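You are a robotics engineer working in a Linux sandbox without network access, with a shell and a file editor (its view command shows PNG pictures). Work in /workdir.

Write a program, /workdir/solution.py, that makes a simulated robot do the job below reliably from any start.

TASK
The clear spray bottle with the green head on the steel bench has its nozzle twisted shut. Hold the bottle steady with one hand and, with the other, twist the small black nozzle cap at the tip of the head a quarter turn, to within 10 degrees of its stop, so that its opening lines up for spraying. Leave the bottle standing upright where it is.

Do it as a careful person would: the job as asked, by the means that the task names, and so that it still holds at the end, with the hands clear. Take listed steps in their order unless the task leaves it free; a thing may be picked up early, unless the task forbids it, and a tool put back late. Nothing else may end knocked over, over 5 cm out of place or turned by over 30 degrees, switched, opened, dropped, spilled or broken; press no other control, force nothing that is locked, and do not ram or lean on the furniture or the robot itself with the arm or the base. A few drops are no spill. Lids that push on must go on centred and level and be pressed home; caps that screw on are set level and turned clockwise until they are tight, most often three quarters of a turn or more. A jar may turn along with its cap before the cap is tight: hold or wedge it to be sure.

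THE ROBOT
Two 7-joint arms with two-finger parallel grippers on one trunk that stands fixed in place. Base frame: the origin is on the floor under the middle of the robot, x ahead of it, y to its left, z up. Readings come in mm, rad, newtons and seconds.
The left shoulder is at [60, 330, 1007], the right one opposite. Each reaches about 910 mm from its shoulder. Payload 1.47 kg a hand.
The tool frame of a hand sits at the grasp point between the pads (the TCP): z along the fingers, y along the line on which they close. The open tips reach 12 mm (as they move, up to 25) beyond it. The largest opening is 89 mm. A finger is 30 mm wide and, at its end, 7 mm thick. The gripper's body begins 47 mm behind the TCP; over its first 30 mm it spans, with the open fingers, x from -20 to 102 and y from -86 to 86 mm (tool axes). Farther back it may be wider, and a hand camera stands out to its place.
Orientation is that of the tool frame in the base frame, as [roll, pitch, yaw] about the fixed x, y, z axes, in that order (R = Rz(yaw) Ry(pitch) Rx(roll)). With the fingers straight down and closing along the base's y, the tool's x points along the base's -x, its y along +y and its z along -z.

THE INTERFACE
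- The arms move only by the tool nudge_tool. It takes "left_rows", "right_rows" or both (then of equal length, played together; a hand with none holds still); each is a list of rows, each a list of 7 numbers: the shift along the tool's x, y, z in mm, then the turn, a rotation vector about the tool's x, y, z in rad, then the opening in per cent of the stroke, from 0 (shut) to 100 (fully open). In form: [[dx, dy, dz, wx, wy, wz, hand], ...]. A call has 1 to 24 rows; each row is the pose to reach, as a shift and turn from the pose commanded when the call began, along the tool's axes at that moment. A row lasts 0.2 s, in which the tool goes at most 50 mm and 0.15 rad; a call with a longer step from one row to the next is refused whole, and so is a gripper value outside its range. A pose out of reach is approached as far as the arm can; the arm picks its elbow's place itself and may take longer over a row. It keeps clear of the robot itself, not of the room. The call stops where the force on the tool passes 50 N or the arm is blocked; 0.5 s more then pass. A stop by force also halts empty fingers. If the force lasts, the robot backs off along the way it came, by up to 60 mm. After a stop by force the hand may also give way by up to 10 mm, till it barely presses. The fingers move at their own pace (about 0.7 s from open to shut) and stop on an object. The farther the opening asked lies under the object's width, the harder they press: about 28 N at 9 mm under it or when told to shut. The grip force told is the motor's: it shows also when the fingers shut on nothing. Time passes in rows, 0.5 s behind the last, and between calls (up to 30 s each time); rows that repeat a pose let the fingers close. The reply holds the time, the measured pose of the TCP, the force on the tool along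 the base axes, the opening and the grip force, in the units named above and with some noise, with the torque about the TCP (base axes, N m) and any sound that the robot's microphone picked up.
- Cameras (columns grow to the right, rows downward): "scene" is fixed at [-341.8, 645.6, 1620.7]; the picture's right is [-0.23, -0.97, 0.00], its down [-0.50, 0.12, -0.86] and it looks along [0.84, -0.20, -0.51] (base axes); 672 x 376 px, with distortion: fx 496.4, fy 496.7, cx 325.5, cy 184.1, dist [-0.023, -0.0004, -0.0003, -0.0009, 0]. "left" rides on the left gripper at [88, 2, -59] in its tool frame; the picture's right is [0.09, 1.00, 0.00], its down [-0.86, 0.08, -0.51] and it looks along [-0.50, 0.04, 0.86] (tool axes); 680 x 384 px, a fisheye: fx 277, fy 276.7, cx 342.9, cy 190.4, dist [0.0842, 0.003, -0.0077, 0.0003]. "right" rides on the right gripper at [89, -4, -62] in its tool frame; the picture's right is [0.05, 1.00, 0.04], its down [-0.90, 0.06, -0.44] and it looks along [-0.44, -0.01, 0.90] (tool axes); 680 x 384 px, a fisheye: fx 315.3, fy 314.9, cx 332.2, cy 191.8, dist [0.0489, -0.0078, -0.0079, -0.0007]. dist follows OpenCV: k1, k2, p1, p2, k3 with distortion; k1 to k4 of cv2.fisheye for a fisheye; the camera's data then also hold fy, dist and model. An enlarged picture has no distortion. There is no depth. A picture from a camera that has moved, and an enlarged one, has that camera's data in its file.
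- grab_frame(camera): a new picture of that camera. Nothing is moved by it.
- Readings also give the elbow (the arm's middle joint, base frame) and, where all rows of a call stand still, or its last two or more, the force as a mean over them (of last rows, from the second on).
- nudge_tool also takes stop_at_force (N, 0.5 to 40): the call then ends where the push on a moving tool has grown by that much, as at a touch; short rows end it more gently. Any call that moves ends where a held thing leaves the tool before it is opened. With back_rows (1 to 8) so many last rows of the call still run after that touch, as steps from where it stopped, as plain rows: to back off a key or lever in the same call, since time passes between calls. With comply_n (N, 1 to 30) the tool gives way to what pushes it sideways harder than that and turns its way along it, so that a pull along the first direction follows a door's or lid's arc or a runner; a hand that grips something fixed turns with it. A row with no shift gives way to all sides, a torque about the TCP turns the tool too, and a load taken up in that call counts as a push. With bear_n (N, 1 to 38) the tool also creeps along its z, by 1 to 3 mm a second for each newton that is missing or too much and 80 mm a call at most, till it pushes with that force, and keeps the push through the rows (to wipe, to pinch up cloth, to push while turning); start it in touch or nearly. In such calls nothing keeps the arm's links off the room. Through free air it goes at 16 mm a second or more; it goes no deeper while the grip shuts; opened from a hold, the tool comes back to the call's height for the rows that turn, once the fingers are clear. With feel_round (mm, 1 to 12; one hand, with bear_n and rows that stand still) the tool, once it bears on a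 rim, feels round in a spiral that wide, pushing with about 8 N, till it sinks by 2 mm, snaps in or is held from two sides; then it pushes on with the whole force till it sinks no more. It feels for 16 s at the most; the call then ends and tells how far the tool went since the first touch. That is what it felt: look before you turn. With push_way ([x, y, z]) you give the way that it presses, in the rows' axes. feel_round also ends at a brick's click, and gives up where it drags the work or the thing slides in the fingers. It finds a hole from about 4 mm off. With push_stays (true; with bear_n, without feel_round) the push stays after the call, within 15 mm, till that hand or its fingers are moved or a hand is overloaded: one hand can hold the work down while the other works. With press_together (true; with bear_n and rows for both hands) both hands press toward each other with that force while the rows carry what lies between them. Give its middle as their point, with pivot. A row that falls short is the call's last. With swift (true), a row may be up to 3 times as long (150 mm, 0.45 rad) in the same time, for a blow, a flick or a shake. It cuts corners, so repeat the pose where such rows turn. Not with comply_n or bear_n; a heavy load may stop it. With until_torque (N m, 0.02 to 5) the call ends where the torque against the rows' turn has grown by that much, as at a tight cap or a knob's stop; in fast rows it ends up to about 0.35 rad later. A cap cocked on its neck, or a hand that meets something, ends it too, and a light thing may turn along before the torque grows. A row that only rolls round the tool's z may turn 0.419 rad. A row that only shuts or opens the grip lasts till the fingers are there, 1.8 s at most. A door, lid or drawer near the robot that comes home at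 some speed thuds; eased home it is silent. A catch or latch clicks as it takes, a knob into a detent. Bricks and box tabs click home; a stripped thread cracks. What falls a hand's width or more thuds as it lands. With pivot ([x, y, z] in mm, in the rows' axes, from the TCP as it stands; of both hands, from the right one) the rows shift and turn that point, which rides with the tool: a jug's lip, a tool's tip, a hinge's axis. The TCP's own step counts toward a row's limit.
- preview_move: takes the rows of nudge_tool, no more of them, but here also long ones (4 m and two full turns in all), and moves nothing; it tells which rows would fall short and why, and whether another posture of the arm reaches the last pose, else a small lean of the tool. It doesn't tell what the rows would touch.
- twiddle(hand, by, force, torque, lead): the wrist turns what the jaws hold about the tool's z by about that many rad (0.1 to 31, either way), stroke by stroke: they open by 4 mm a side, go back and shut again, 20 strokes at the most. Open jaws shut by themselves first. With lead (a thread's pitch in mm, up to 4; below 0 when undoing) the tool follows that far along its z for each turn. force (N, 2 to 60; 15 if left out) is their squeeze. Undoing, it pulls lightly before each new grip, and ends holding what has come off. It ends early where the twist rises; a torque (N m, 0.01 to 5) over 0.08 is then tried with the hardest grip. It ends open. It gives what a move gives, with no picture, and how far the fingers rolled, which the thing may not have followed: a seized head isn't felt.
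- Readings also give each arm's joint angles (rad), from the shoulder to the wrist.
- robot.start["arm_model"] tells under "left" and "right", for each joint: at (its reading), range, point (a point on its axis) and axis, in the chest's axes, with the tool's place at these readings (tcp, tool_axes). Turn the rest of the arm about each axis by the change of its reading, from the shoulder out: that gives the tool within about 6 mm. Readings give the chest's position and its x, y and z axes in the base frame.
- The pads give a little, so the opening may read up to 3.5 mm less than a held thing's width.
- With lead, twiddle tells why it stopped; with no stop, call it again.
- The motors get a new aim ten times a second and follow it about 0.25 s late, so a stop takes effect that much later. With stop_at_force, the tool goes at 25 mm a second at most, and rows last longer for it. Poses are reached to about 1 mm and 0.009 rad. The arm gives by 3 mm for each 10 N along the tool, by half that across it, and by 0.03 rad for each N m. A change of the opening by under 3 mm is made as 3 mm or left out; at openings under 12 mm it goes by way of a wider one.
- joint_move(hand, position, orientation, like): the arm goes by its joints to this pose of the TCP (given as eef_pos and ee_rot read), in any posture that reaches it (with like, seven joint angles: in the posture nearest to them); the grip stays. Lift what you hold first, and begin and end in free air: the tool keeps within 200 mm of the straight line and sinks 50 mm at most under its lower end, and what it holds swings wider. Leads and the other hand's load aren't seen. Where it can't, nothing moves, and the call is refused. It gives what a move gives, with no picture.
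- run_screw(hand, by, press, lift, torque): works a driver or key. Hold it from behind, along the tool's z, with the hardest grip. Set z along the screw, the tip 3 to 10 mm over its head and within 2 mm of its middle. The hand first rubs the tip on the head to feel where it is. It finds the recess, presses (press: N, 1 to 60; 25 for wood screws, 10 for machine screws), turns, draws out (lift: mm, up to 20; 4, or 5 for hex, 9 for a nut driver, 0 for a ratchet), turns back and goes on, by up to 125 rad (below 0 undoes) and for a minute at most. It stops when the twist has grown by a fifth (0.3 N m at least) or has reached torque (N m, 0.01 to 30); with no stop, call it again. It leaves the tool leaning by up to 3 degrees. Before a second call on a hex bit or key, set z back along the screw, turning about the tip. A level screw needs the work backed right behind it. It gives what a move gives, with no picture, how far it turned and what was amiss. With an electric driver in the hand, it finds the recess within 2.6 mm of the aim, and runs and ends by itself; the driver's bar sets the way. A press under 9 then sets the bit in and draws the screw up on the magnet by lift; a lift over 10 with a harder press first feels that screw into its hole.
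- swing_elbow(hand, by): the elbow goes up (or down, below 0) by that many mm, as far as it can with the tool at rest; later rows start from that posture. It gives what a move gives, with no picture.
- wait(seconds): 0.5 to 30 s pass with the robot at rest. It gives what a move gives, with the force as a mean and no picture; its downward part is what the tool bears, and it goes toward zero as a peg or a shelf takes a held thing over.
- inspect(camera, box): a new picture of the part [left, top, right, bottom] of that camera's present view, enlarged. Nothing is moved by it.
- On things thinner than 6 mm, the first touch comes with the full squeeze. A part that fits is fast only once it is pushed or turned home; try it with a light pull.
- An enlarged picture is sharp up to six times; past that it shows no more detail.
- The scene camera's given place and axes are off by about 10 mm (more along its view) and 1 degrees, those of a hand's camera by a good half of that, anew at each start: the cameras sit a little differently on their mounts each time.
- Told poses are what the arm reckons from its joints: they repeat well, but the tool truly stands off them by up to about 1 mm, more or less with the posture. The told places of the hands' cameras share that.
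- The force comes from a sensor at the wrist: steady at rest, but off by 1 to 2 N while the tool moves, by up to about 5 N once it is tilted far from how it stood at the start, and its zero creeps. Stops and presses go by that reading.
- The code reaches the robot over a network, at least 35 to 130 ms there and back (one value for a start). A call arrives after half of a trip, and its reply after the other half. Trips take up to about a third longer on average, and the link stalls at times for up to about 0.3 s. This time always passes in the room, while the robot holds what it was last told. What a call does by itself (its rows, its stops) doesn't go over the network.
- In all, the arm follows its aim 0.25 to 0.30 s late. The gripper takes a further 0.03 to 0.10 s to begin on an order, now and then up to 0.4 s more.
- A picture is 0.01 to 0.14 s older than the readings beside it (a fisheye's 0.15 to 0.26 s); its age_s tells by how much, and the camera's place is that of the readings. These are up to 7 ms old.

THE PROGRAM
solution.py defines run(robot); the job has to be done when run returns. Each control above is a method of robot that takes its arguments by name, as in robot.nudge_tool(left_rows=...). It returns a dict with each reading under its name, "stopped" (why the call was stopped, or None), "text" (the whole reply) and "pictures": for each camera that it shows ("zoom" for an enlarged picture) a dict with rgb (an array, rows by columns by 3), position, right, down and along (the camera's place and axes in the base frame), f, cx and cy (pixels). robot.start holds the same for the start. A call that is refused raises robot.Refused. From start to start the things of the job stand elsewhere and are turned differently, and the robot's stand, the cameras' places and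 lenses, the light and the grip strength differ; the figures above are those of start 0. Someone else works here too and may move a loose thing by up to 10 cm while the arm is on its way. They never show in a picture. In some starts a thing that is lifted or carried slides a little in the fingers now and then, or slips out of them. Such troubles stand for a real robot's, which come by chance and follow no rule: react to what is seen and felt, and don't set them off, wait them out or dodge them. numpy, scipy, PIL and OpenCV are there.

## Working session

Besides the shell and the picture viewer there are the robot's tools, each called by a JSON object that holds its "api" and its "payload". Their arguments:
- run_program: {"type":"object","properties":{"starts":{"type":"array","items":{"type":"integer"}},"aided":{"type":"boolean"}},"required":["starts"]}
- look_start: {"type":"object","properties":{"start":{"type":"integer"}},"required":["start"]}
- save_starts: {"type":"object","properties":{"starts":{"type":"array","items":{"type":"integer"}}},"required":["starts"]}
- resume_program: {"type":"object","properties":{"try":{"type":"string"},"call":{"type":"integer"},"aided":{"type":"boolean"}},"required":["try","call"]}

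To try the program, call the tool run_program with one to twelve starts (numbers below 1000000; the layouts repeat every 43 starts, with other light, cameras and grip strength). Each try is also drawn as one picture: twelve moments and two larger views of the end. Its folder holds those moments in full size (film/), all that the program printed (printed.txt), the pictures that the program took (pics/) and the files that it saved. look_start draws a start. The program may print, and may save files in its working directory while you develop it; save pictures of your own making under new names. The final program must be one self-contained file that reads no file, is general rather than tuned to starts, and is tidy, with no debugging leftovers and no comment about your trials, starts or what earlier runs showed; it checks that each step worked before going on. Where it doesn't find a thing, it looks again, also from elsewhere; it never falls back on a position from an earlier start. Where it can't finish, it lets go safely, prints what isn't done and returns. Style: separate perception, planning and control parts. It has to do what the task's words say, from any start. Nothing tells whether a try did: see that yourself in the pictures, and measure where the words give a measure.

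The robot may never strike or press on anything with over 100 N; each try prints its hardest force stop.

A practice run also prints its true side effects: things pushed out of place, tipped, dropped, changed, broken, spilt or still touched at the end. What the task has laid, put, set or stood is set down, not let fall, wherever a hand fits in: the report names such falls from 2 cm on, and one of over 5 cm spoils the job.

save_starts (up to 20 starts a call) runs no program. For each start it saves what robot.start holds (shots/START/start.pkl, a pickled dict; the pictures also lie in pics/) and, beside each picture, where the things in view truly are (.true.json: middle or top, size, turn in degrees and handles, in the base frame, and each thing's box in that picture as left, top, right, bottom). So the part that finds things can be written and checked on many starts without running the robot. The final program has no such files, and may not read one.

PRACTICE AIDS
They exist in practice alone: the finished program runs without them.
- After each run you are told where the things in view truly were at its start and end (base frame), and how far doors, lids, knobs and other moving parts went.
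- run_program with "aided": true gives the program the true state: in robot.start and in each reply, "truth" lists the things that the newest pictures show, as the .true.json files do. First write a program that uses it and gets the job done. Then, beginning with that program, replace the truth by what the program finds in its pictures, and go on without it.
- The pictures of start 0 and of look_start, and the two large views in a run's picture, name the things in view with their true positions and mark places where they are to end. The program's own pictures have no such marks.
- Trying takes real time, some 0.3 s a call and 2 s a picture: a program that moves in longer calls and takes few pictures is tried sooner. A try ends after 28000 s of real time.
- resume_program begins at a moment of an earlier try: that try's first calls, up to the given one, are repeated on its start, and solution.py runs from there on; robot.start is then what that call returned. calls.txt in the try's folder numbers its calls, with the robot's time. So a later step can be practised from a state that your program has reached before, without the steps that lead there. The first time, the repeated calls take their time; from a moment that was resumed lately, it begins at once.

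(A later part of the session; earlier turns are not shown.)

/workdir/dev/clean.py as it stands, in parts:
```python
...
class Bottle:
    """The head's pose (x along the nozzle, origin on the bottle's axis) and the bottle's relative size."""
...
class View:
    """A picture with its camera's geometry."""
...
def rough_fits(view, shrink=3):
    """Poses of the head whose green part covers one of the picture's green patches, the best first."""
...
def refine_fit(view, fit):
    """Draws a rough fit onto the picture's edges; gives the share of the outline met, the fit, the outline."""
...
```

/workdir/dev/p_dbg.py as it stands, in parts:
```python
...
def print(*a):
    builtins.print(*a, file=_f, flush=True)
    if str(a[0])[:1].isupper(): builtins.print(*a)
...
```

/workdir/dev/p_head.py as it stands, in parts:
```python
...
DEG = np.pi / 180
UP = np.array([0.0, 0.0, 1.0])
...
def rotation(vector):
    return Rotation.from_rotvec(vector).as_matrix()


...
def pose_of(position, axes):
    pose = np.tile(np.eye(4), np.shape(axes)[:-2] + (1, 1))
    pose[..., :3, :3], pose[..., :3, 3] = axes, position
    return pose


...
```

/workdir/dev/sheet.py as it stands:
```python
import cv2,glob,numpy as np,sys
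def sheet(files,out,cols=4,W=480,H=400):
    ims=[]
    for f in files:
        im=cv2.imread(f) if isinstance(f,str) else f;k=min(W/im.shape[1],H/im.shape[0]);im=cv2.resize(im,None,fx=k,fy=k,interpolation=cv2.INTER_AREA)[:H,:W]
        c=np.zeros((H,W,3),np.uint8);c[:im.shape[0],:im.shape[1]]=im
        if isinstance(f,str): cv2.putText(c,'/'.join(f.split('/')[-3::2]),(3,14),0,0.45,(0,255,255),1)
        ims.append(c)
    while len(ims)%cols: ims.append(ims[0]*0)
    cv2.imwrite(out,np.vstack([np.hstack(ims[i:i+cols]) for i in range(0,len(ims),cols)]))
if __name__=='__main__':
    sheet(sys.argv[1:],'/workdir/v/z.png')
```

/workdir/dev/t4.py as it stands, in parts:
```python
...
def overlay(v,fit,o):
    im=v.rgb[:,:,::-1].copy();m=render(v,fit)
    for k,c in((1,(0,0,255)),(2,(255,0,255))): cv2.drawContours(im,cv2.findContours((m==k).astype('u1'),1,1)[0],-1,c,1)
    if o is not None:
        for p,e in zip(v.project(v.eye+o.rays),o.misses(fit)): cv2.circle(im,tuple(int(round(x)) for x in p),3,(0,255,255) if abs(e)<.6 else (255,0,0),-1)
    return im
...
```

```bash
cd /workdir/runs; for s in 44 45; do echo == $s; grep -v "follow\|^> " 014_start$s/dbg.txt | cut -c1-200; done; echo == 46; grep -A30 "face_cap" 014_start46/dbg.txt | cut -c1-220; for s in 76 55 48; do echo == $s; grep "locate\|forget" 014_start$s/dbg.txt | sed -n '4p;12,$p' | cut -c1-12,68-200; done
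```

```text
== 44
  TRAVEL left cost 0.06 [ 0.65 -0.55 -0.36  1.81  0.53  1.2  -1.93] dev 0.01
  TRAVEL right cost 0.07 [ 0.65 -0.62 -0.34  1.89  0.48  1.03 -1.95] dev 0.01
   view 0 left d532 share 1.00 hd 137.6
   locate n1 [ 764.69  140.54 1069.85] cap [ 726.81  174.67 1069.8 ] hd 138.0 lean 0.1 s 1.030 misfit 0.4 ERR [ -8.61 -14.04 -10.22] true hd 138 tilt 0 now 0.0
   view 1 right d603 share 0.97 hd 134.9
   locate n2 [ 765.91  139.98 1067.24] cap [ 727.85  174.45 1067.1 ] hd 137.8 lean 0.2 s 1.037 misfit 1.6 ERR [ -9.47 -14.6  -12.93] true hd 138 tilt 0 now 0.0
  TRAVEL left cost 0.05 [ 0.11 -1.13 -0.61  2.45  0.93  0.92 -1.3 ] dev 0.01
   view 2 left d704 share 1.00 hd 136.8
   locate n3 [ 755.99  136.08 1076.89] cap [ 718.85  169.64 1076.71] hd 137.9 lean 0.6 s 1.011 misfit 7.3 ERR [-6.05 -4.97 -3.36] true hd 138 tilt 0 now 0.0
  TRAVEL right cost 0.05 [ 0.27 -1.11 -0.76  2.37  0.89  1.09 -1.38] dev 0.01
   view 3 right d802 share 0.97 hd 136.4
   locate n4 [ 750.26  137.47 1079.02] cap [ 713.45  170.73 1078.9 ] hd 137.9 lean 0.6 s 1.002 misfit 9.2 ERR [-1.33 -2.17 -1.12] true hd 138 tilt 0 now 0.0
  HOLDS 2.8s [('right', np.float64(1.09), 'dip 20 turn 0')]
  HOLDS 3.0s [('right', np.float64(1.09), 'dip 20 turn 0')]
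   view 4 left d652 share 1.00 hd 137.2
   locate n5 [ 749.64  137.09 1079.23] cap [ 712.83  170.37 1079.12] hd 137.9 lean 0.6 s 1.003 misfit 19.5 ERR [-1.11 -1.49 -0.9 ] true hd 138 tilt 0 now 0.0
   view 5 left d706 share 1.00 hd 136.8
   locate n5 [ 750.44  137.54 1078.85] cap [ 713.68  170.74 1078.7 ] hd 137.9 lean 1.0 s 1.001 misfit 13.2 ERR [-1.49 -2.32 -1.34] true hd 138 tilt 0 now 0.0
   swing_elbow right t 48.8 [587.2, -148.3, 1223.6] F [2.4, 0.6, 2.3] Fo [-0.1, 0.2, 0.7] tw 0.04 op 88.7 0.2  
   view 6 left d707 share 1.00 hd 136.7
   locate n5 [ 750.44  137.54 1078.85] cap [ 713.69  170.74 1078.7 ] hd 137.9 lean 1.0 s 1.001 misfit 13.2 ERR [-1.49 -2.33 -1.35] true hd 138 tilt 0 now 0.0
   view 7 left d708 share 1.00 hd 136.7
   locate n5 [ 750.44  137.55 1078.85] cap [ 713.68  170.74 1078.7 ] hd 137.9 lean 0.9 s 1.001 misfit 13.1 ERR [-1.49 -2.32 -1.34] true hd 138 tilt 0 now 0.0
   view 8 left d707 share 1.00 hd 136.7
   locate n5 [ 750.44  137.54 1078.85] cap [ 713.69  170.75 1078.69] hd 137.9 lean 1.0 s 1.001 misfit 13.2 ERR [-1.49 -2.33 -1.35] true hd 138 tilt 0 now 0.0
  TRAVEL right cost 1.09 [-1.47 -0.96  1.74  1.82 -0.89 -0.26 -1.34] dev 0.04
   view 9 left d704 share 1.00 hd 136.8
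   locate n5 [ 750.46  137.56 1078.83] cap [ 713.7   170.76 1078.68] hd 137.9 lean 1.0 s 1.001 misfit 13.2 ERR [-1.49 -2.35 -1.37] true hd 138 tilt 0 now 0.0
   view 10 left d705 share 1.00 hd 136.8
   locate n5 [ 750.45  137.55 1078.85] cap [ 713.69  170.74 1078.69] hd 137.9 lean 1.0 s 1.001 misfit 13.2 ERR [-1.49 -2.33 -1.35] true hd 138 tilt 0 now 0.0
   view 11 left d706 share 1.00 hd 136.7
   locate n5 [ 750.45  137.56 1078.84] cap [ 713.7   170.76 1078.68] hd 137.9 lean 1.0 s 1.001 misfit 13.2 ERR [-1.49 -2.35 -1.36] true hd 138 tilt 0 now 0.0
   grip right t 70.9 [739.7, 135.2, 948.2] F [2.4, 0.3, 2.1] Fo [-0.3, 0.0, 0.6] tw 0.02 op 56.0 0.1  
   grip right t 72.4 [739.7, 135.2, 948.1] F [2.4, 0.2, 2.2] Fo [-0.4, -0.3, 0.2] tw 0.02 op 46.1 0.1  
   grip right t 73.8 [739.7, 134.9, 948.3] F [2.3, 0.0, 2.3] Fo [-0.2, -0.2, 0.3] tw 0.03 op 42.5 25.2  
   forget
   view 12 left d709 share 1.00 hd 136.8
   locate n1 [ 814.71   89.07 1032.51] cap [ 778.49  123.   1032.37] hd 136.9 lean 0.4 s 1.003 misfit 1.9 ERR [-81.93 -10.83 -47.93] true hd 138 tilt 0 now 0.0
Trying again: the left hand cannot get to the cap.
Trying again: the left hand cannot get to the cap.
  TRAVEL left cost 0.04 [ 0.35 -0.68 -0.13  1.96  0.47  1.03 -1.71] dev 0.00
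   grip left t 83.2 [426.1, 184.4, 1350.6] F [0.2, 0.0, 0.4] Fo [2.3, 0.2, 2.0] tw -0.01 op 88.7 0.1  
   forget
   grip right t 84.6 [739.7, 135.0, 948.3] F [2.4, 0.2, 2.1] Fo [0.2, 0.0, 0.4] tw 0.03 op 54.7 0.2  
   grip right t 86.3 [739.7, 135.0, 948.3] F [2.4, 0.3, 2.0] Fo [0.2, 0.1, 0.2] tw 0.02 op 88.7 0.0  
Not done: the left hand cannot get to the cap; {'the nozzle is not twisted open'}
== 45
  TRAVEL left cost 0.06 [ 0.81 -0.57 -0.44  1.77  0.34  1.16 -1.93] dev 0.01
  TRAVEL right cost 0.79 [ 0.54 -0.48 -0.31  1.69  0.52  1.32 -2.06] dev 0.02
   view 0 left d299 share 0.98 hd 144.7
   locate n1 [ 556.43  125.25 1199.63] cap [ 514.6   154.39 1199.5 ] hd 145.1 lean 0.2 s 1.030 misfit 0.6 ERR [ 0.61  8.48 15.52] true hd 145 tilt 0 now 0.0
   view 1 right d379 share 0.97 hd 144.2
   locate n2 [ 562.44  123.01 1193.22] cap [ 518.63  153.64 1193.19] hd 145.0 lean 0.1 s 1.080 misfit 3.8 ERR [-3.1  6.8  9.2] true hd 145 tilt 0 now 0.0
  TRAVEL left cost 0.05 [ 0.4  -1.11 -0.84  2.3   0.79  1.19 -1.42] dev 0.01
   view 2 left d435 share 0.98 hd 145.9
   locate n3 [ 568.43  127.62 1183.61] cap [ 523.52  159.06 1183.41] hd 145.0 lean 0.2 s 1.108 misfit 6.6 ERR [-4.   -0.42 -0.6 ] true hd 145 tilt 0 now 0.0
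  TRAVEL right cost 0.05 [ 0.42 -0.87 -0.97  2.18  1.05  1.59 -1.62] dev 0.03
   view 3 right d612 share 0.99 hd 143.8
   locate n4 [ 564.15  128.61 1184.55] cap [ 519.83  159.58 1184.51] hd 145.1 lean 0.1 s 1.092 misfit 9.3 ERR [-0.68  1.26  0.51] true hd 145 tilt 0 now 0.0
  HOLDS 1.5s [('right', np.float64(1.0), 'dip 10 turn 0')]
  HOLDS 1.3s [('right', np.float64(1.0), 'dip 10 turn 0')]
   view 4 left d438 share 1.00 hd 146.3
   locate n5 [ 564.15  128.6  1184.43] cap [ 519.73  159.49 1184.36] hd 145.2 lean 0.2 s 1.093 misfit 10.8 ERR [-0.65  1.39  0.36] true hd 145 tilt 0 now 0.0
   view 5 left d439 share 1.00 hd 146.3
   locate n5 [ 564.15  128.59 1184.42] cap [ 519.74  159.49 1184.34] hd 145.2 lean 0.2 s 1.093 misfit 10.8 ERR [-0.65  1.38  0.34] true hd 145 tilt 0 now 0.0
   swing_elbow right t 47.8 [445.4, -165.5, 1347.5] F [0.1, 0.3, 0.4] Fo [0.2, -0.8, 0.4] tw -0.01 op 88.8 0.0  
   view 6 left d439 share 1.00 hd 146.4
   locate n5 [ 564.15  128.6  1184.41] cap [ 519.73  159.49 1184.33] hd 145.2 lean 0.2 s 1.093 misfit 10.9 ERR [-0.65  1.39  0.33] true hd 145 tilt 0 now 0.0
   view 7 left d438 share 0.98 hd 146.2
   locate n5 [ 564.16  128.61 1184.41] cap [ 519.76  159.5  1184.33] hd 145.2 lean 0.2 s 1.093 misfit 10.8 ERR [-0.66  1.37  0.33] true hd 145 tilt 0 now 0.0
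   view 8 left d439 share 1.00 hd 146.3
   locate n5 [ 564.16  128.62 1184.41] cap [ 519.75  159.51 1184.34] hd 145.2 lean 0.2 s 1.093 misfit 10.8 ERR [-0.65  1.37  0.34] true hd 145 tilt 0 now 0.0
  TRAVEL right cost 1.00 [-0.69 -1.07  1.21  2.44 -0.64 -0.4  -1.58] dev 0.06
   view 9 left d437 share 0.98 hd 146.1
   locate n5 [ 564.18  128.61 1184.43] cap [ 519.8   159.52 1184.35] hd 145.1 lean 0.2 s 1.093 misfit 10.5 ERR [-0.68  1.33  0.35] true hd 145 tilt 0 now 0.0
   view 10 left d438 share 1.00 hd 146.3
   locate n5 [ 564.18  128.61 1184.43] cap [ 519.79  159.51 1184.35] hd 145.2 lean 0.2 s 1.093 misfit 10.7 ERR [-0.68  1.34  0.35] true hd 145 tilt 0 now 0.0
   view 11 left d438 share 1.00 hd 146.2
   locate n5 [ 564.18  128.62 1184.42] cap [ 519.79  159.53 1184.34] hd 145.1 lean 0.2 s 1.093 misfit 10.6 ERR [-0.67  1.32  0.35] true hd 145 tilt 0 now 0.0
   grip right t 71.4 [553.4, 124.4, 1039.0] F [0.1, -0.2, 0.6] Fo [0.1, -0.9, 0.2] tw -0.02 op 60.0 0.1  
   grip right t 72.8 [553.4, 124.4, 1039.1] F [0.1, -0.1, 0.7] Fo [0.0, -0.9, 0.2] tw -0.01 op 49.9 0.0  
   grip right t 74.3 [553.2, 124.5, 1039.3] F [-0.2, 0.2, 1.3] Fo [0.0, -1.0, 0.3] tw 0.01 op 43.7 8.1  
   grip right t 75.7 [553.1, 124.4, 1039.3] F [-0.2, 0.0, 0.7] Fo [0.1, -0.9, 0.3] tw -0.02 op 42.5 14.0  
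   forget
   view 12 left d441 share 1.00 hd 146.5
   locate n1 [ 565.19  127.6  1185.16] cap [ 520.58  158.14 1184.92] hd 145.6 lean 0.3 s 1.092 misfit 1.3 ERR [-0.7   1.78 -0.08] true hd 145 tilt 0 now 0.0
   swing_elbow left t 79.5 [365.8, 370.6, 1311.7] F [0.1, -1.0, 0.6] Fo [-0.2, 0.1, 0.6] tw -0.01 op 88.8 0.1  
  TRAVEL left cost 0.34 [ 0.29 -0.88 -0.04  2.68  2.16  0.4  -2.23] dev 0.01
   grip left t 85.7 [453.4, 204.7, 1185.1] F [0.2, -1.3, 0.3] Fo [-0.2, 0.2, 0.5] tw 0.01 op 31.9 0.0  
   view 13 left d210 share 1.00 hd 145.2
   locate n2 [ 566.    126.99 1184.77] cap [ 521.6   157.96 1184.6 ] hd 145.1 lean 0.2 s 1.093 misfit 3.1 ERR [-1.67  1.33  0.6 ] true hd 145 tilt 0 now 0.0
   view 14 left d194 share 0.98 hd 144.9
   locate n3 [ 566.7   128.35 1185.13] cap [ 522.27  159.52 1185.17] hd 144.9 lean 0.1 s 1.096 misfit 5.9 ERR [-1.31 -0.34  1.17] true hd 145 tilt 0 now 0.0
   view 15 left d188 share 0.81 hd 278.5
   locate n4 [ 514.59  205.87 1213.67] cap [ 527.27  148.15 1189.59] hd -77.6 lean 29.2 s 1.289 misfit 9332.1 ERR [ 9.86  0.01 10.67] true hd 145 tilt 0 now 0.0
   forget
   locate n1 [ 569.    124.52 1185.09] cap [ 577.4    70.96 1187.38] hd -81.1 lean 2.4 s 1.096 misfit 10.9 ERR [96.76 41.92 -0.84] true hd 145 tilt 0 now 0.0
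Trying again: the cap is not seen clearly.
Trying again: the left hand cannot get to the cap.
  TRAVEL left cost 0.40 [ 0.45 -1.03 -0.42  2.42  0.7   0.79 -1.53] dev 0.01
   grip left t 106.9 [406.5, 276.2, 1289.1] F [0.0, -1.0, 0.0] Fo [0.0, 0.0, 0.7] tw -0.00 op 88.3 0.0  
   forget
   grip right t 108.3 [553.1, 124.4, 1039.3] F [0.2, -0.1, 0.7] Fo [0.1, -1.0, 0.2] tw -0.03 op 55.2 0.0  
   grip right t 109.9 [553.1, 124.4, 1039.3] F [0.3, 0.0, 0.6] Fo [0.2, -0.9, 0.0] tw -0.02 op 88.8 0.1  
Not done: the left hand cannot get to the cap; {'the nozzle is not twisted open'}
== 46
> face_cap
> travel
   follow left t 80.5 [455.7, 151.0, 1313.5] F [-0.4, 0.1, 0.3] Fo [-0.1, -0.5, 0.1] tw -0.04 op 88.9 0.1  err 0.8 0.004
   follow left t 82.3 [547.7, 61.4, 1267.2] F [-0.4, -0.1, 0.5] Fo [-0.3, -0.7, 0.0] tw -0.04 op 88.9 0.0  err 0.7 0.002
   follow left t 84.6 [657.0, 36.5, 1075.7] F [-0.6, -0.2, 0.8] Fo [-0.4, -0.2, 0.2] tw -0.06 op 88.9 0.0  err 1.1 0.004
   swing_elbow left t 85.6 [657.2, 37.5, 1075.5] F [-0.4, 0.0, 0.0] Fo [-0.2, -0.4, -0.2] tw -0.04 op 88.9 0.0  
  TRAVEL left cost 0.49 [-1.55 -0.91  1.97  2.1   0.62 -0.67  0.37] dev 0.04
   grip left t 87.2 [657.1, 37.4, 1075.5] F [-0.2, 0.1, 0.1] Fo [-0.1, -0.4, -0.2] tw -0.04 op 32.0 0.0  
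   follow left t 88.1 [657.1, 37.5, 1074.6] F [-0.4, -0.4, 0.3] Fo [-0.2, -0.4, -0.2] tw -0.05 op 32.0 0.1  err 0.6 0.007
   view 13 left d213 share 0.95 hd 176.4
   locate n2 [ 791.55   26.14 1072.69] cap [ 743.     29.31 1072.16] hd 176.3 lean 0.6 s 0.983 misfit 7.2 ERR [ 0.02 -0.31  0.16] true hd 176 tilt 0 now 0.0
   follow left t 92.0 [672.6, 35.3, 1074.7] F [-0.7, -0.3, 0.1] Fo [-0.2, -0.3, -0.1] tw -0.06 op 32.0 0.0  err 0.7 0.006
   view 14 left d196 share 1.00 hd 175.9
   locate n3 [ 791.14   25.93 1072.85] cap [ 742.63   29.19 1072.27] hd 176.2 lean 0.7 s 0.982 misfit 8.8 ERR [ 0.38 -0.16  0.27] true hd 176 tilt 0 now 0.0
   follow left t 95.9 [687.7, 35.2, 1074.9] F [-0.6, -0.2, 0.5] Fo [-0.3, -0.6, -0.2] tw -0.04 op 32.0 0.1  err 0.6 0.003
   view 15 left d180 share 0.96 hd 175.2
   locate n4 [ 790.72   25.37 1072.71] cap [ 742.31   28.97 1072.36] hd 175.7 lean 0.5 s 0.981 misfit 15.1 ERR [0.69 0.08 0.37] true hd 176 tilt 0 now 0.0
   follow left t 98.7 [700.3, 31.4, 1071.5] F [-0.3, -0.6, 0.2] Fo [-0.2, -0.5, 0.1] tw -0.05 op 32.0 0.1  err 0.9 0.001
   forget
   follow left t 100.6 [720.1, 31.6, 1072.4] F [-0.5, 0.0, 0.4] Fo [-0.1, -0.3, -0.3] tw -0.06 op 32.0 0.0  err 1.1 0.001
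   grip left t 102.0 [720.0, 31.6, 1072.4] F [-0.6, 0.1, 0.3] Fo [-0.2, -0.6, -0.1] tw -0.05 op 14.8 25.8  
> turn_to_stop
   roll left t 110.2 [720.1, 30.8, 1073.3] F [-0.6, -0.3, 2.7] Fo [0.2, 0.2, 0.0] tw -0.03 op 14.8 25.8 stopped in row 12 (left hand): the torque grew by the amount asked; the commanded pose is now the measured one 
TWISTED 63.2 False
   grip left t 111.6 [720.2, 30.5, 1073.3] F [0.0, -0.3, 0.3] Fo [-0.1, -0.1, 0.0] tw -0.06 op 32.0 0.0  
   follow left t 112.5 [717.2, 31.0, 1073.8] F [0.0, 0.1, 0.2] Fo [0.0, -0.2, 0.0] tw -0.04 op 32.0 0.1  err 0.6 0.002
   grip left t 114.0 [717.3, 31.1, 1073.6] F [0.0, 0.0, 0.2] Fo [0.1, -0.1, 0.3] tw -0.04 op 14.8 25.3  
> turn_to_stop
   roll left t 116.4 [717.3, 30.9, 1073.8] F [-1.1, -0.5, 1.9] Fo [0.3, 0.1, 0.0] tw -0.05 op 14.8 26.0  
   roll left t 119.9 [716.9, 30.6, 1073.7] F [-0.5, -0.4, 1.0] Fo [-0.7, 0.0, -0.3] tw -0.07 op 14.8 25.7 stopped in row 15 (left hand): the torque grew by the amount asked; the commanded pose is now the measured one 
TWISTED 90.4 True
== 76
   locate n4] hd 160.7 lean 0.4 s 1.098 misfit 6.3 ERR [-1.1  -0.42  1.54] true hd 161 tilt 0 now 0.0
   forget
   locate n1] hd 160.9 lean 0.1 s 1.098 misfit 0.4 ERR [ 0.22 -1.32  1.79] true hd 161 tilt 0 now 0.0
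   locate n2] hd 160.7 lean 0.1 s 1.099 misfit 2.4 ERR [ 1.67 -2.39  2.11] true hd 161 tilt 0 now 0.0
   locate n3] hd 160.8 lean 0.1 s 1.099 misfit 5.1 ERR [-1.8  -0.35  0.25] true hd 161 tilt 0 now 0.0
   locate n4] hd 160.8 lean 0.2 s 1.101 misfit 8.1 ERR [-2.74 -0.42  0.32] true hd 161 tilt 0 now 0.0
   forget
   forget
   locate n1] hd 161.2 lean 0.1 s 1.100 misfit 0.2 ERR [-6.93  0.08 -2.34] true hd 161 tilt 0 now 89.9
== 55
   locate n4] hd 108.1 lean 0.2 s 0.969 misfit 4.1 ERR [-2.86 -0.95  0.41] true hd 108 tilt 0 now 0.0
   locate n5] hd 108.2 lean 0.2 s 0.971 misfit 5.7 ERR [-2.98 -0.68 -0.15] true hd 108 tilt 0 now 0.0
   locate n5] hd 108.2 lean 0.2 s 0.971 misfit 5.7 ERR [-2.98 -0.64 -0.17] true hd 108 tilt 0 now 0.0
   locate n5] hd 108.2 lean 0.2 s 0.971 misfit 5.7 ERR [-2.97 -0.68 -0.16] true hd 108 tilt 0 now 0.0
   forget
   locate n1] hd 107.2 lean 0.2 s 0.972 misfit 0.7 ERR [-16.29  -7.86 -11.89] true hd 107 tilt 1 now 0.0
   locate n2] hd 107.6 lean 0.6 s 0.965 misfit 1.9 ERR [-3.09  0.16 -0.47] true hd 107 tilt 1 now 0.0
   locate n3] hd 107.5 lean 0.7 s 0.965 misfit 4.2 ERR [-1.92  0.39  0.35] true hd 107 tilt 1 now 0.0
   locate n4] hd 107.5 lean 0.9 s 0.965 misfit 9.0 ERR [-1.74  0.57  0.58] true hd 107 tilt 1 now 0.0
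   forget
   forget
   locate n1] hd 107.9 lean 0.0 s 0.965 misfit 0.5 ERR [-2.89  0.46  0.2 ] true hd 108 tilt 0 now 90.0
== 48
   locate n3] hd 110.8 lean 0.2 s 0.998 misfit 4.6 ERR [2.08 4.48 4.18] true hd 110 tilt 0 now 0.0
   locate n5] hd 111.2 lean 0.7 s 1.000 misfit 10.2 ERR [ 1.11 -0.75  1.18] true hd 110 tilt 0 now 0.0
   locate n5] hd 111.3 lean 0.7 s 1.000 misfit 10.2 ERR [ 1.14 -0.69  1.22] true hd 110 tilt 0 now 0.0
   locate n5] hd 111.2 lean 0.7 s 1.000 misfit 9.9 ERR [ 1.14 -0.65  1.24] true hd 110 tilt 0 now 0.0
   forget
   locate n1] hd 110.4 lean 0.2 s 1.002 misfit 1.0 ERR [-10.35 -12.07 -10.72] true hd 110 tilt 0 now 0.0
   locate n2] hd 109.7 lean 1.0 s 0.987 misfit 18.6 ERR [ 0.58 -0.18  1.15] true hd 110 tilt 0 now 0.0
   locate n3] hd 109.6 lean 0.8 s 0.976 misfit 23.7 ERR [-0.28  0.34 -1.29] true hd 110 tilt 0 now 0.0
   locate n4] hd 109.7 lean 0.5 s 0.976 misfit 30.8 ERR [ 0.39 -0.38 -1.14] true hd 110 tilt 0 now 0.0
   forget
   forget
   locate n1] hd 110.1 lean 0.1 s 0.976 misfit 0.9 ERR [ 0.02 -0.71 -0.16] true hd 110 tilt 0 now 90.0
```

```bash
cd /workdir/dev; cat t4.py | head -40; grep -n "torque" ../runs/014_start46/calls.txt | cut -c1-300; tail -5 ../runs/014_start46/calls.txt | cut -c1-200; ls ../runs/014_start46/film; ls ../runs/014_start46/pics | wc -l;  ls ../runs/014_start46/pics | tail -40 | tr '\n' ' '
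```

```text
exec(open('clean.py').read())
import pickle,time
from sheet import sheet
np.set_printoptions(precision=2,suppress=True,linewidth=220)
def overlay(v,fit,o):
    im=v.rgb[:,:,::-1].copy();m=render(v,fit)
    for k,c in((1,(0,0,255)),(2,(255,0,255))): cv2.drawContours(im,cv2.findContours((m==k).astype('u1'),1,1)[0],-1,c,1)
    if o is not None:
        for p,e in zip(v.project(v.eye+o.rays),o.misses(fit)): cv2.circle(im,tuple(int(round(x)) for x in p),3,(0,255,255) if abs(e)<.6 else (255,0,0),-1)
    return im
if __name__=='__main__':
  ims=[];out={}
  for s in(38,12):
    D=pickle.load(open(f'../runs/009_start{s}/data.pkl','rb'));T=D['T'];print(T['spray bottle'],T['spray nozzle']['centre']);out[s]=[]
    for d in D['views']:
        if d['kind']!='head':continue
        v=View(d['cam'],d['pic']);t=time.time();R=[refine_fit(v,f) for f in rough_fits(v)]
        if not R: print('none');ims.append(v.rgb[:,:,::-1]);continue
        q,fit,o=max(R,key=lambda r:r[0]);print('%.2f'%(time.time()-t),[(round(r[0],2).item() if r[0] else 0,round(r[1][3]/DEG)) for r in R],fit[:3],fit[3:]/DEG)
        ims.append(overlay(v,fit,o))
  sheet(ims[:16],'../v/z.png',4,500,500)
134 140.7 s preview_move
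135 142.7 s nudge_tool
136 143.8 s wait
137 143.9 s grab_frame
138 144.0 s inspect
00_0s.png
01_11s.png
02_22s.png
03_37s.png
04_48s.png
05_61s.png
06_80s.png
07_92s.png
08_106s.png
09_120s.png
10_134s.png
11_144s.png
74
063_left.json 063_left.png 064_zoom.json 064_zoom.png 069_left.json 069_left.png 070_zoom.json 070_zoom.png 076_left.json 076_left.png 077_zoom.json 077_zoom.png 081_left.json 081_left.png 082_zoom.json 082_zoom.png 087_left.json 087_left.png 088_zoom.json 088_zoom.png 093_left.json 093_left.png 094_zoom.json 094_zoom.png 108_left.json 108_left.png 109_zoom.json 109_zoom.png 114_left.json 114_left.png 115_zoom.json 115_zoom.png 120_left.json 120_left.png 121_zoom.json 121_zoom.png 159_left.json 159_left.png 160_zoom.json 160_zoom.png 
```

View /workdir/runs/014_start46/film.png

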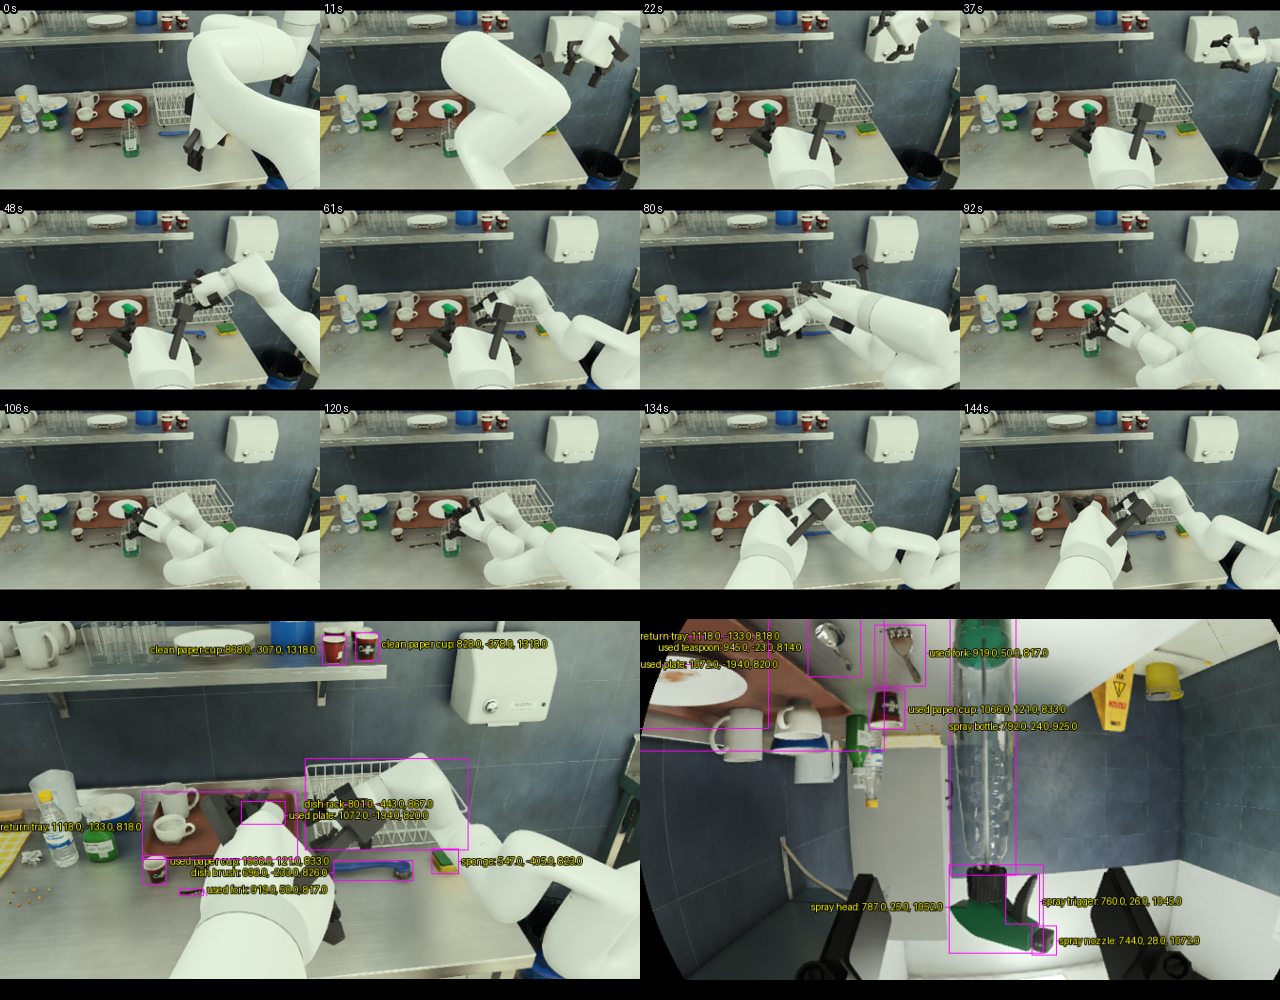

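```bash
cd /workdir/dev; sed -n 100,116p ../runs/014_start46/calls.txt; cat > ../solution.py <<'E'
import numpy as np
from scipy.spatial.transform import Rotation as R
def run(robot):
    r=robot.start
    for k in range(22):
        r=robot.nudge_tool(left_rows=[[0,0,0,0,0,0.035,0],[0,0,0,0,0,0.07,0]])
        A=R.from_euler('xyz',r['left_ee_rot']).as_matrix()
        print(k*4+4,r['left_eef_pos'],r['left_contact_force'],np.round(np.array(r['left_wrist_torque'])@A,2),r['right_contact_force'],r['right_wrist_torque'],r['stopped'])
E
cat > lv.py <<'E'
exec(open('t4.py').read().split("if __name__")[0])
def load(run):
    L=pickle.load(open(f'../runs/{run}/log.pkl','rb'))
    for d in L['views']:
        v=View.__new__(View);v.__dict__.update(d['view']);v.rgb=cv2.imdecode(v.rgb,1);a=np.linspace(0,1.4,2000);v.lens=(a,np.tan(a));d['v']=v
        d['expb']=d['exp'] and Bottle(*d['exp'])
    return L
def tb(d):
    T=d['truth'];b=T['spray bottle'];n=np.array(T['spray nozzle']['centre']);s=(n[2]-b['foot_top_z'][0])/270;R=rotation((b['yaw']+123.7)*DEG*UP)
    return Bottle(pose_of(n-R[:,0]*49.5*s,R),s)
def tfit(d):
    B=tb(d);v=d['v'];return np.r_[v.eye+(B.head[:3,3]-v.eye)/B.scale,B.heading,0,0]
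if __name__=='__main__':
    import sys
    ims=[]
    for a in sys.argv[1:]:
        run,i=a.split(':');d=load(run)['views'][int(i)];v=d['v']
        R=[refine_fit(v,f) for f in rough_fits(v)+([tfit(d)] if d.get('truth') else [])]
        print(a,v.rgb.shape,[(round(float(r[0]),2),round(r[1][3]/DEG),round(np.linalg.norm(r[1][:3]-v.eye))) for r in R],np.linalg.norm(tfit(d)[:3]-v.eye) if d.get('truth') else '')
        if not R: ims.append(v.rgb[...,::-1]);continue
        q,fit,o=max(R,key=lambda r:r[0]);ims.append(overlay(v,fit,o))
        if d.get('truth'): ims.append(overlay(v,*R[-1][1:]))
    sheet(ims,'../v/z.png',4 if len(ims)>4 else 2,*((480,480) if len(ims)>4 else (700,700)))
E
python3 lv.py 014_start44:2 014_start45:15
```

```text
100 93.3 s inspect
101 93.7 s preview_move
102 95.9 s nudge_tool
103 97.0 s wait
104 97.1 s grab_frame
105 97.3 s inspect
106 97.9 s preview_move
107 98.7 s nudge_tool
108 98.8 s preview_move
109 100.6 s nudge_tool
110 102.0 s nudge_tool
111 106.2 s nudge_tool
112 110.2 s nudge_tool
113 111.6 s nudge_tool
114 111.7 s preview_move
115 112.5 s nudge_tool
116 114.0 s nudge_tool
014_start44:2 (680, 680, 3) [(1.0, 137, 704), (0.96, 137, 705)] 631.4737161056601
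014_start45:15 (680, 680, 3) [(0.81, 278, 188), (0.79, 279, 188), (0.78, 145, 185), (0.78, 145, 185), (0.77, 145, 185)] 176.80636788911193
```

View /workdir/v/z.png

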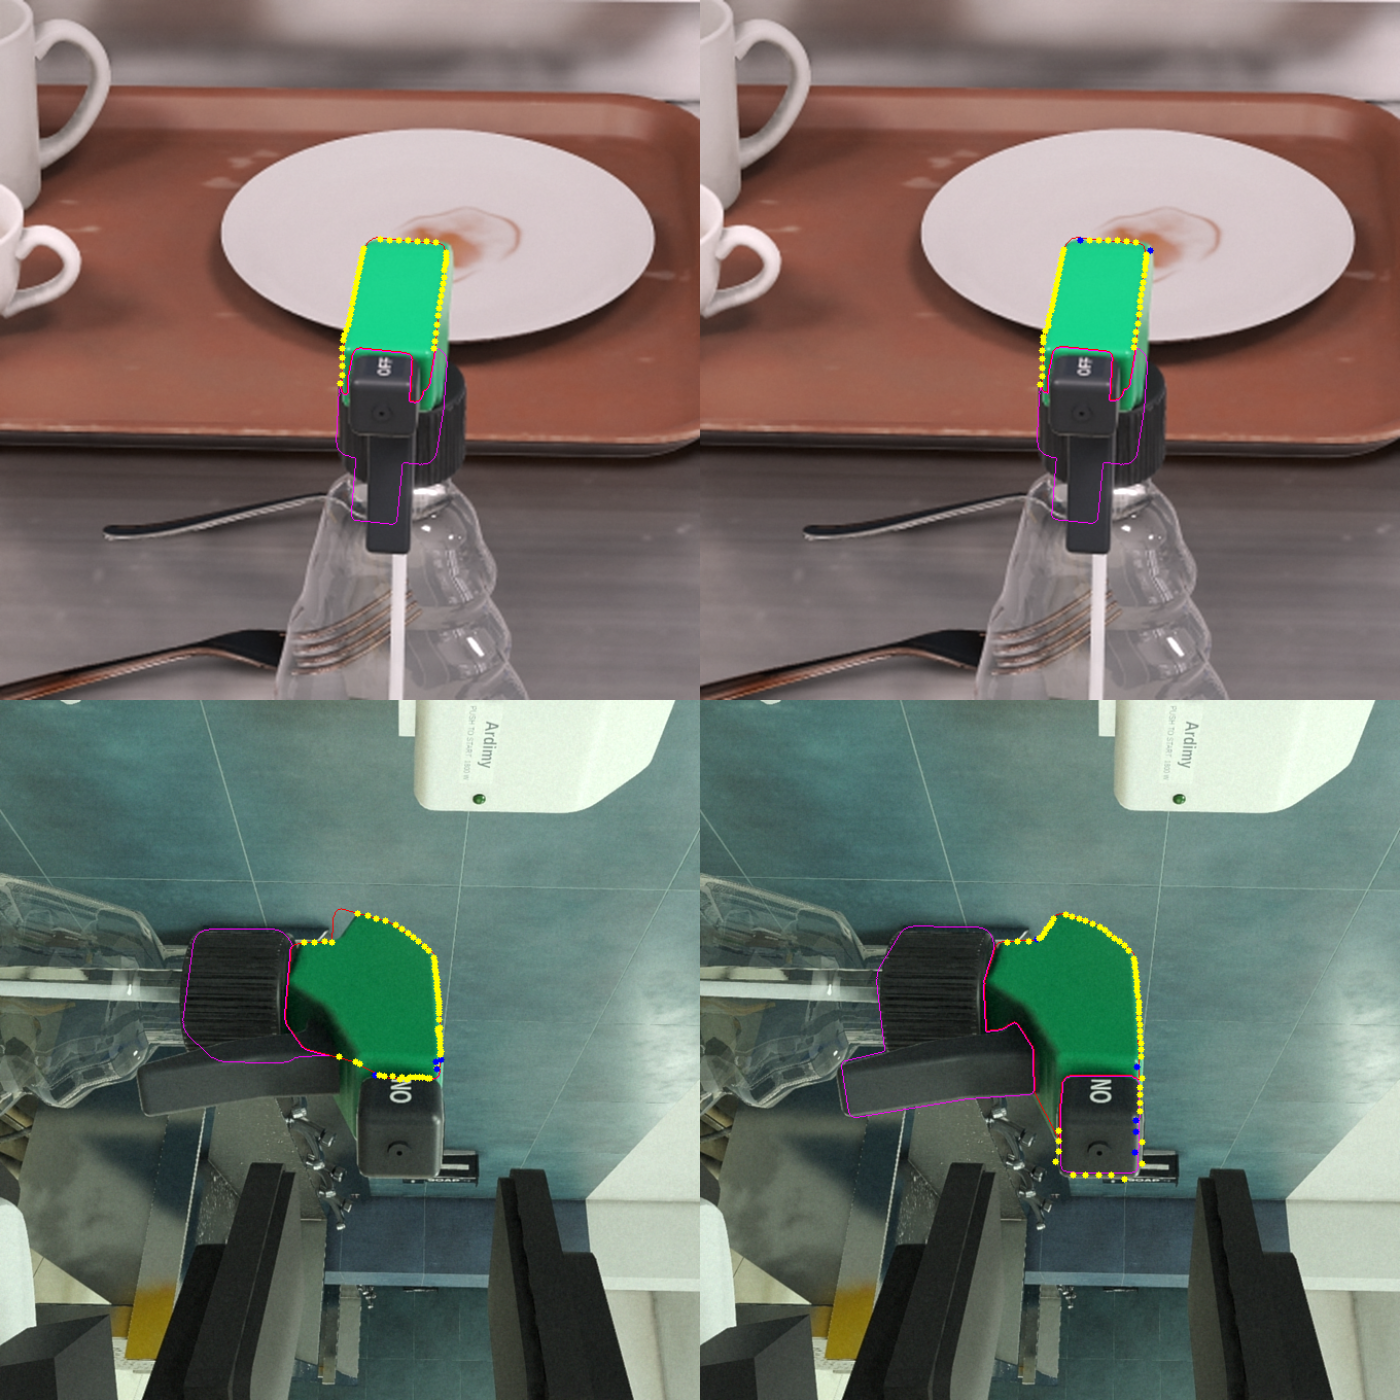

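{"api": "resume_program", "payload": {"try": "014_start46", "call": 110, "aided": true}}

```text
start 46: the program ran to its end; ended at 124 s after 22 calls; force stops 0; side effects: spray is still touched; spray nozzle is still touched; picture: runs/015_start46/film.png
truly, at the start (base frame, mm): spray bottle middle [793.0, 24.0, 925.0], turned 52.0 degrees; spray nozzle middle [744.0, 28.0, 1072.0], turned to 0.0 degrees (shut 0.0, open 90.0)
truly, at the end (base frame, mm): spray bottle middle [792.0, 25.0, 925.0], turned 52.0 degrees; spray nozzle middle [743.0, 29.0, 1072.0], turned to 88.1 degrees (shut 0.0, open 90.0); spray trigger middle [760.0, 27.0, 1045.0], turned to -0.0 degrees (shut 0.0, open 20.0); spray head middle [787.0, 25.0, 1052.0], turned 52.0 degrees; used fork middle [919.0, 50.0, 817.0], turned -132.0 degrees; used teaspoon middle [945.0, -23.0, 814.0], turned -142.0 degrees; dish brush middle [696.0, -233.0, 826.0], turned -146.0 degrees; used paper cup middle [1066.0, 121.0, 833.0], turned -180.0 degrees; steel bench drawer middle [923.0, 177.0, 673.0], slid to 0.0 (shut 0.0, open 575.0); used plate middle [1072.0, -194.0, 820.0], turned -134.0 degrees; return tray middle [1118.0, -133.0, 818.0], turned -134.0 degrees; used teacup middle [1159.0, -1.0, 840.0], turned -134.0 degrees; clean paper cup middle [868.0, -307.0, 1318.0], turned -2.0 degrees
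truly, parts that move: spray nozzle turns from 0 (shut) to 90 (open) degrees: 0 at the start, 0 to 88.1 on the way, 88.1 at the end; spray trigger turns from 0 (shut) to 20 (open) degrees: -0 at the start, -0 to -0 on the way, -0 at the end; steel bench drawer slides from 0 (shut) to 575 (open) mm: 0 at the start, 0 to 0 on the way, 0 at the end
4 [720.5, 31.0, 1072.4] [-1.1, 0.4, 0.5] [ 0.01  0.04 -0.04] [0.7, -0.8, -0.2] [0.11, 0.07, 0.06] None
8 [720.4, 31.2, 1072.5] [-0.6, 0.3, 0.4] [-0.04  0.04 -0.05] [0.6, -1.0, -0.2] [0.07, 0.06, 0.07] None
12 [720.3, 31.2, 1072.6] [-0.4, 0.5, 0.3] [-0.02  0.02 -0.06] [0.4, -0.7, -0.1] [0.06, 0.08, 0.08] None
16 [720.3, 31.3, 1072.7] [-0.6, -0.2, 0.7] [ 0.04  0.06 -0.04] [0.1, -0.4, 0.0] [0.04, 0.08, 0.06] None
20 [720.2, 31.1, 1072.7] [-0.2, -0.2, 0.4] [ 0.04  0.07 -0.07] [-0.2, -0.3, -0.1] [0.05, 0.04, 0.03] None
24 [720.3, 31.3, 1072.8] [-0.3, 0.0, -0.1] [-0.05  0.04 -0.06] [0.5, -0.3, 0.0] [0.03, 0.08, 0.06] None
28 [720.2, 31.3, 1072.9] [-0.2, 0.3, 0.6] [-0.    0.   -0.07] [0.2, -0.2, 0.0] [0.04, 0.07, 0.05] None
32 [720.2, 31.5, 1073.0] [-0.5, -0.2, 0.0] [-0.01  0.05 -0.07] [0.3, -0.3, 0.0] [0.04, 0.08, 0.04] None
36 [720.1, 31.4, 1073.0] [-0.3, -0.5, 2.1] [ 0.06  0.08 -0.04] [0.1, 0.0, 0.0] [0.03, 0.05, 0.02] None
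40 [719.9, 31.4, 1073.0] [0.1, -0.1, 1.6] [ 0.    0.03 -0.06] [-0.2, 0.0, -0.1] [0.02, 0.03, 0.03] None
44 [720.3, 30.9, 1073.1] [0.0, 0.1, 2.5] [ 0.05 -0.   -0.05] [0.4, -0.1, 0.1] [0.05, 0.01, 0.03] None
48 [719.9, 31.1, 1073.1] [-0.8, -0.2, 2.9] [ 0.01  0.07 -0.06] [-0.2, -0.5, 0.0] [0.0, 0.05, 0.02] None
52 [719.8, 31.1, 1073.1] [-0.3, -0.2, 2.9] [ 0.04  0.06 -0.05] [-0.2, -0.3, -0.1] [0.03, 0.02, 0.02] None
56 [719.9, 31.0, 1073.2] [0.3, 0.0, 3.8] [-0.07  0.14 -0.06] [0.1, -0.3, -0.1] [0.07, 0.03, 0.05] None
60 [720.2, 31.0, 1073.3] [-1.4, -0.3, 4.2] [-0.01  0.09 -0.06] [0.9, -0.2, 0.0] [0.04, 0.07, 0.02] None
64 [720.3, 31.0, 1073.4] [-0.9, -0.3, 3.4] [-0.03  0.14 -0.08] [0.6, -0.2, -0.2] [0.08, 0.05, 0.0] None
68 [720.3, 30.6, 1073.5] [-0.8, 0.4, 2.8] [-0.14  0.11 -0.08] [0.2, -0.2, -0.3] [0.05, 0.01, 0.03] None
72 [720.3, 30.7, 1073.5] [-1.2, -0.8, 3.7] [ 0.03  0.1  -0.07] [0.7, 0.2, -0.3] [0.03, 0.0, -0.01] None
76 [720.4, 30.6, 1073.5] [-1.2, -0.3, 3.9] [-0.01  0.05 -0.07] [0.6, 0.3, -0.6] [0.11, -0.03, -0.04] None
80 [720.1, 30.4, 1073.5] [-1.3, 0.1, 2.9] [-0.02  0.   -0.05] [0.7, 0.0, -0.3] [0.04, 0.02, 0.02] None
84 [720.3, 30.4, 1073.5] [-0.5, -0.5, 3.4] [ 0.01  0.13 -0.04] [0.9, -0.1, -0.1] [0.04, -0.03, -0.01] None
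88 [720.4, 30.3, 1073.5] [-1.7, -0.2, 3.8] [-0.01  0.03 -0.08] [1.0, 0.1, -0.2] [0.11, -0.01, 0.0] None
```

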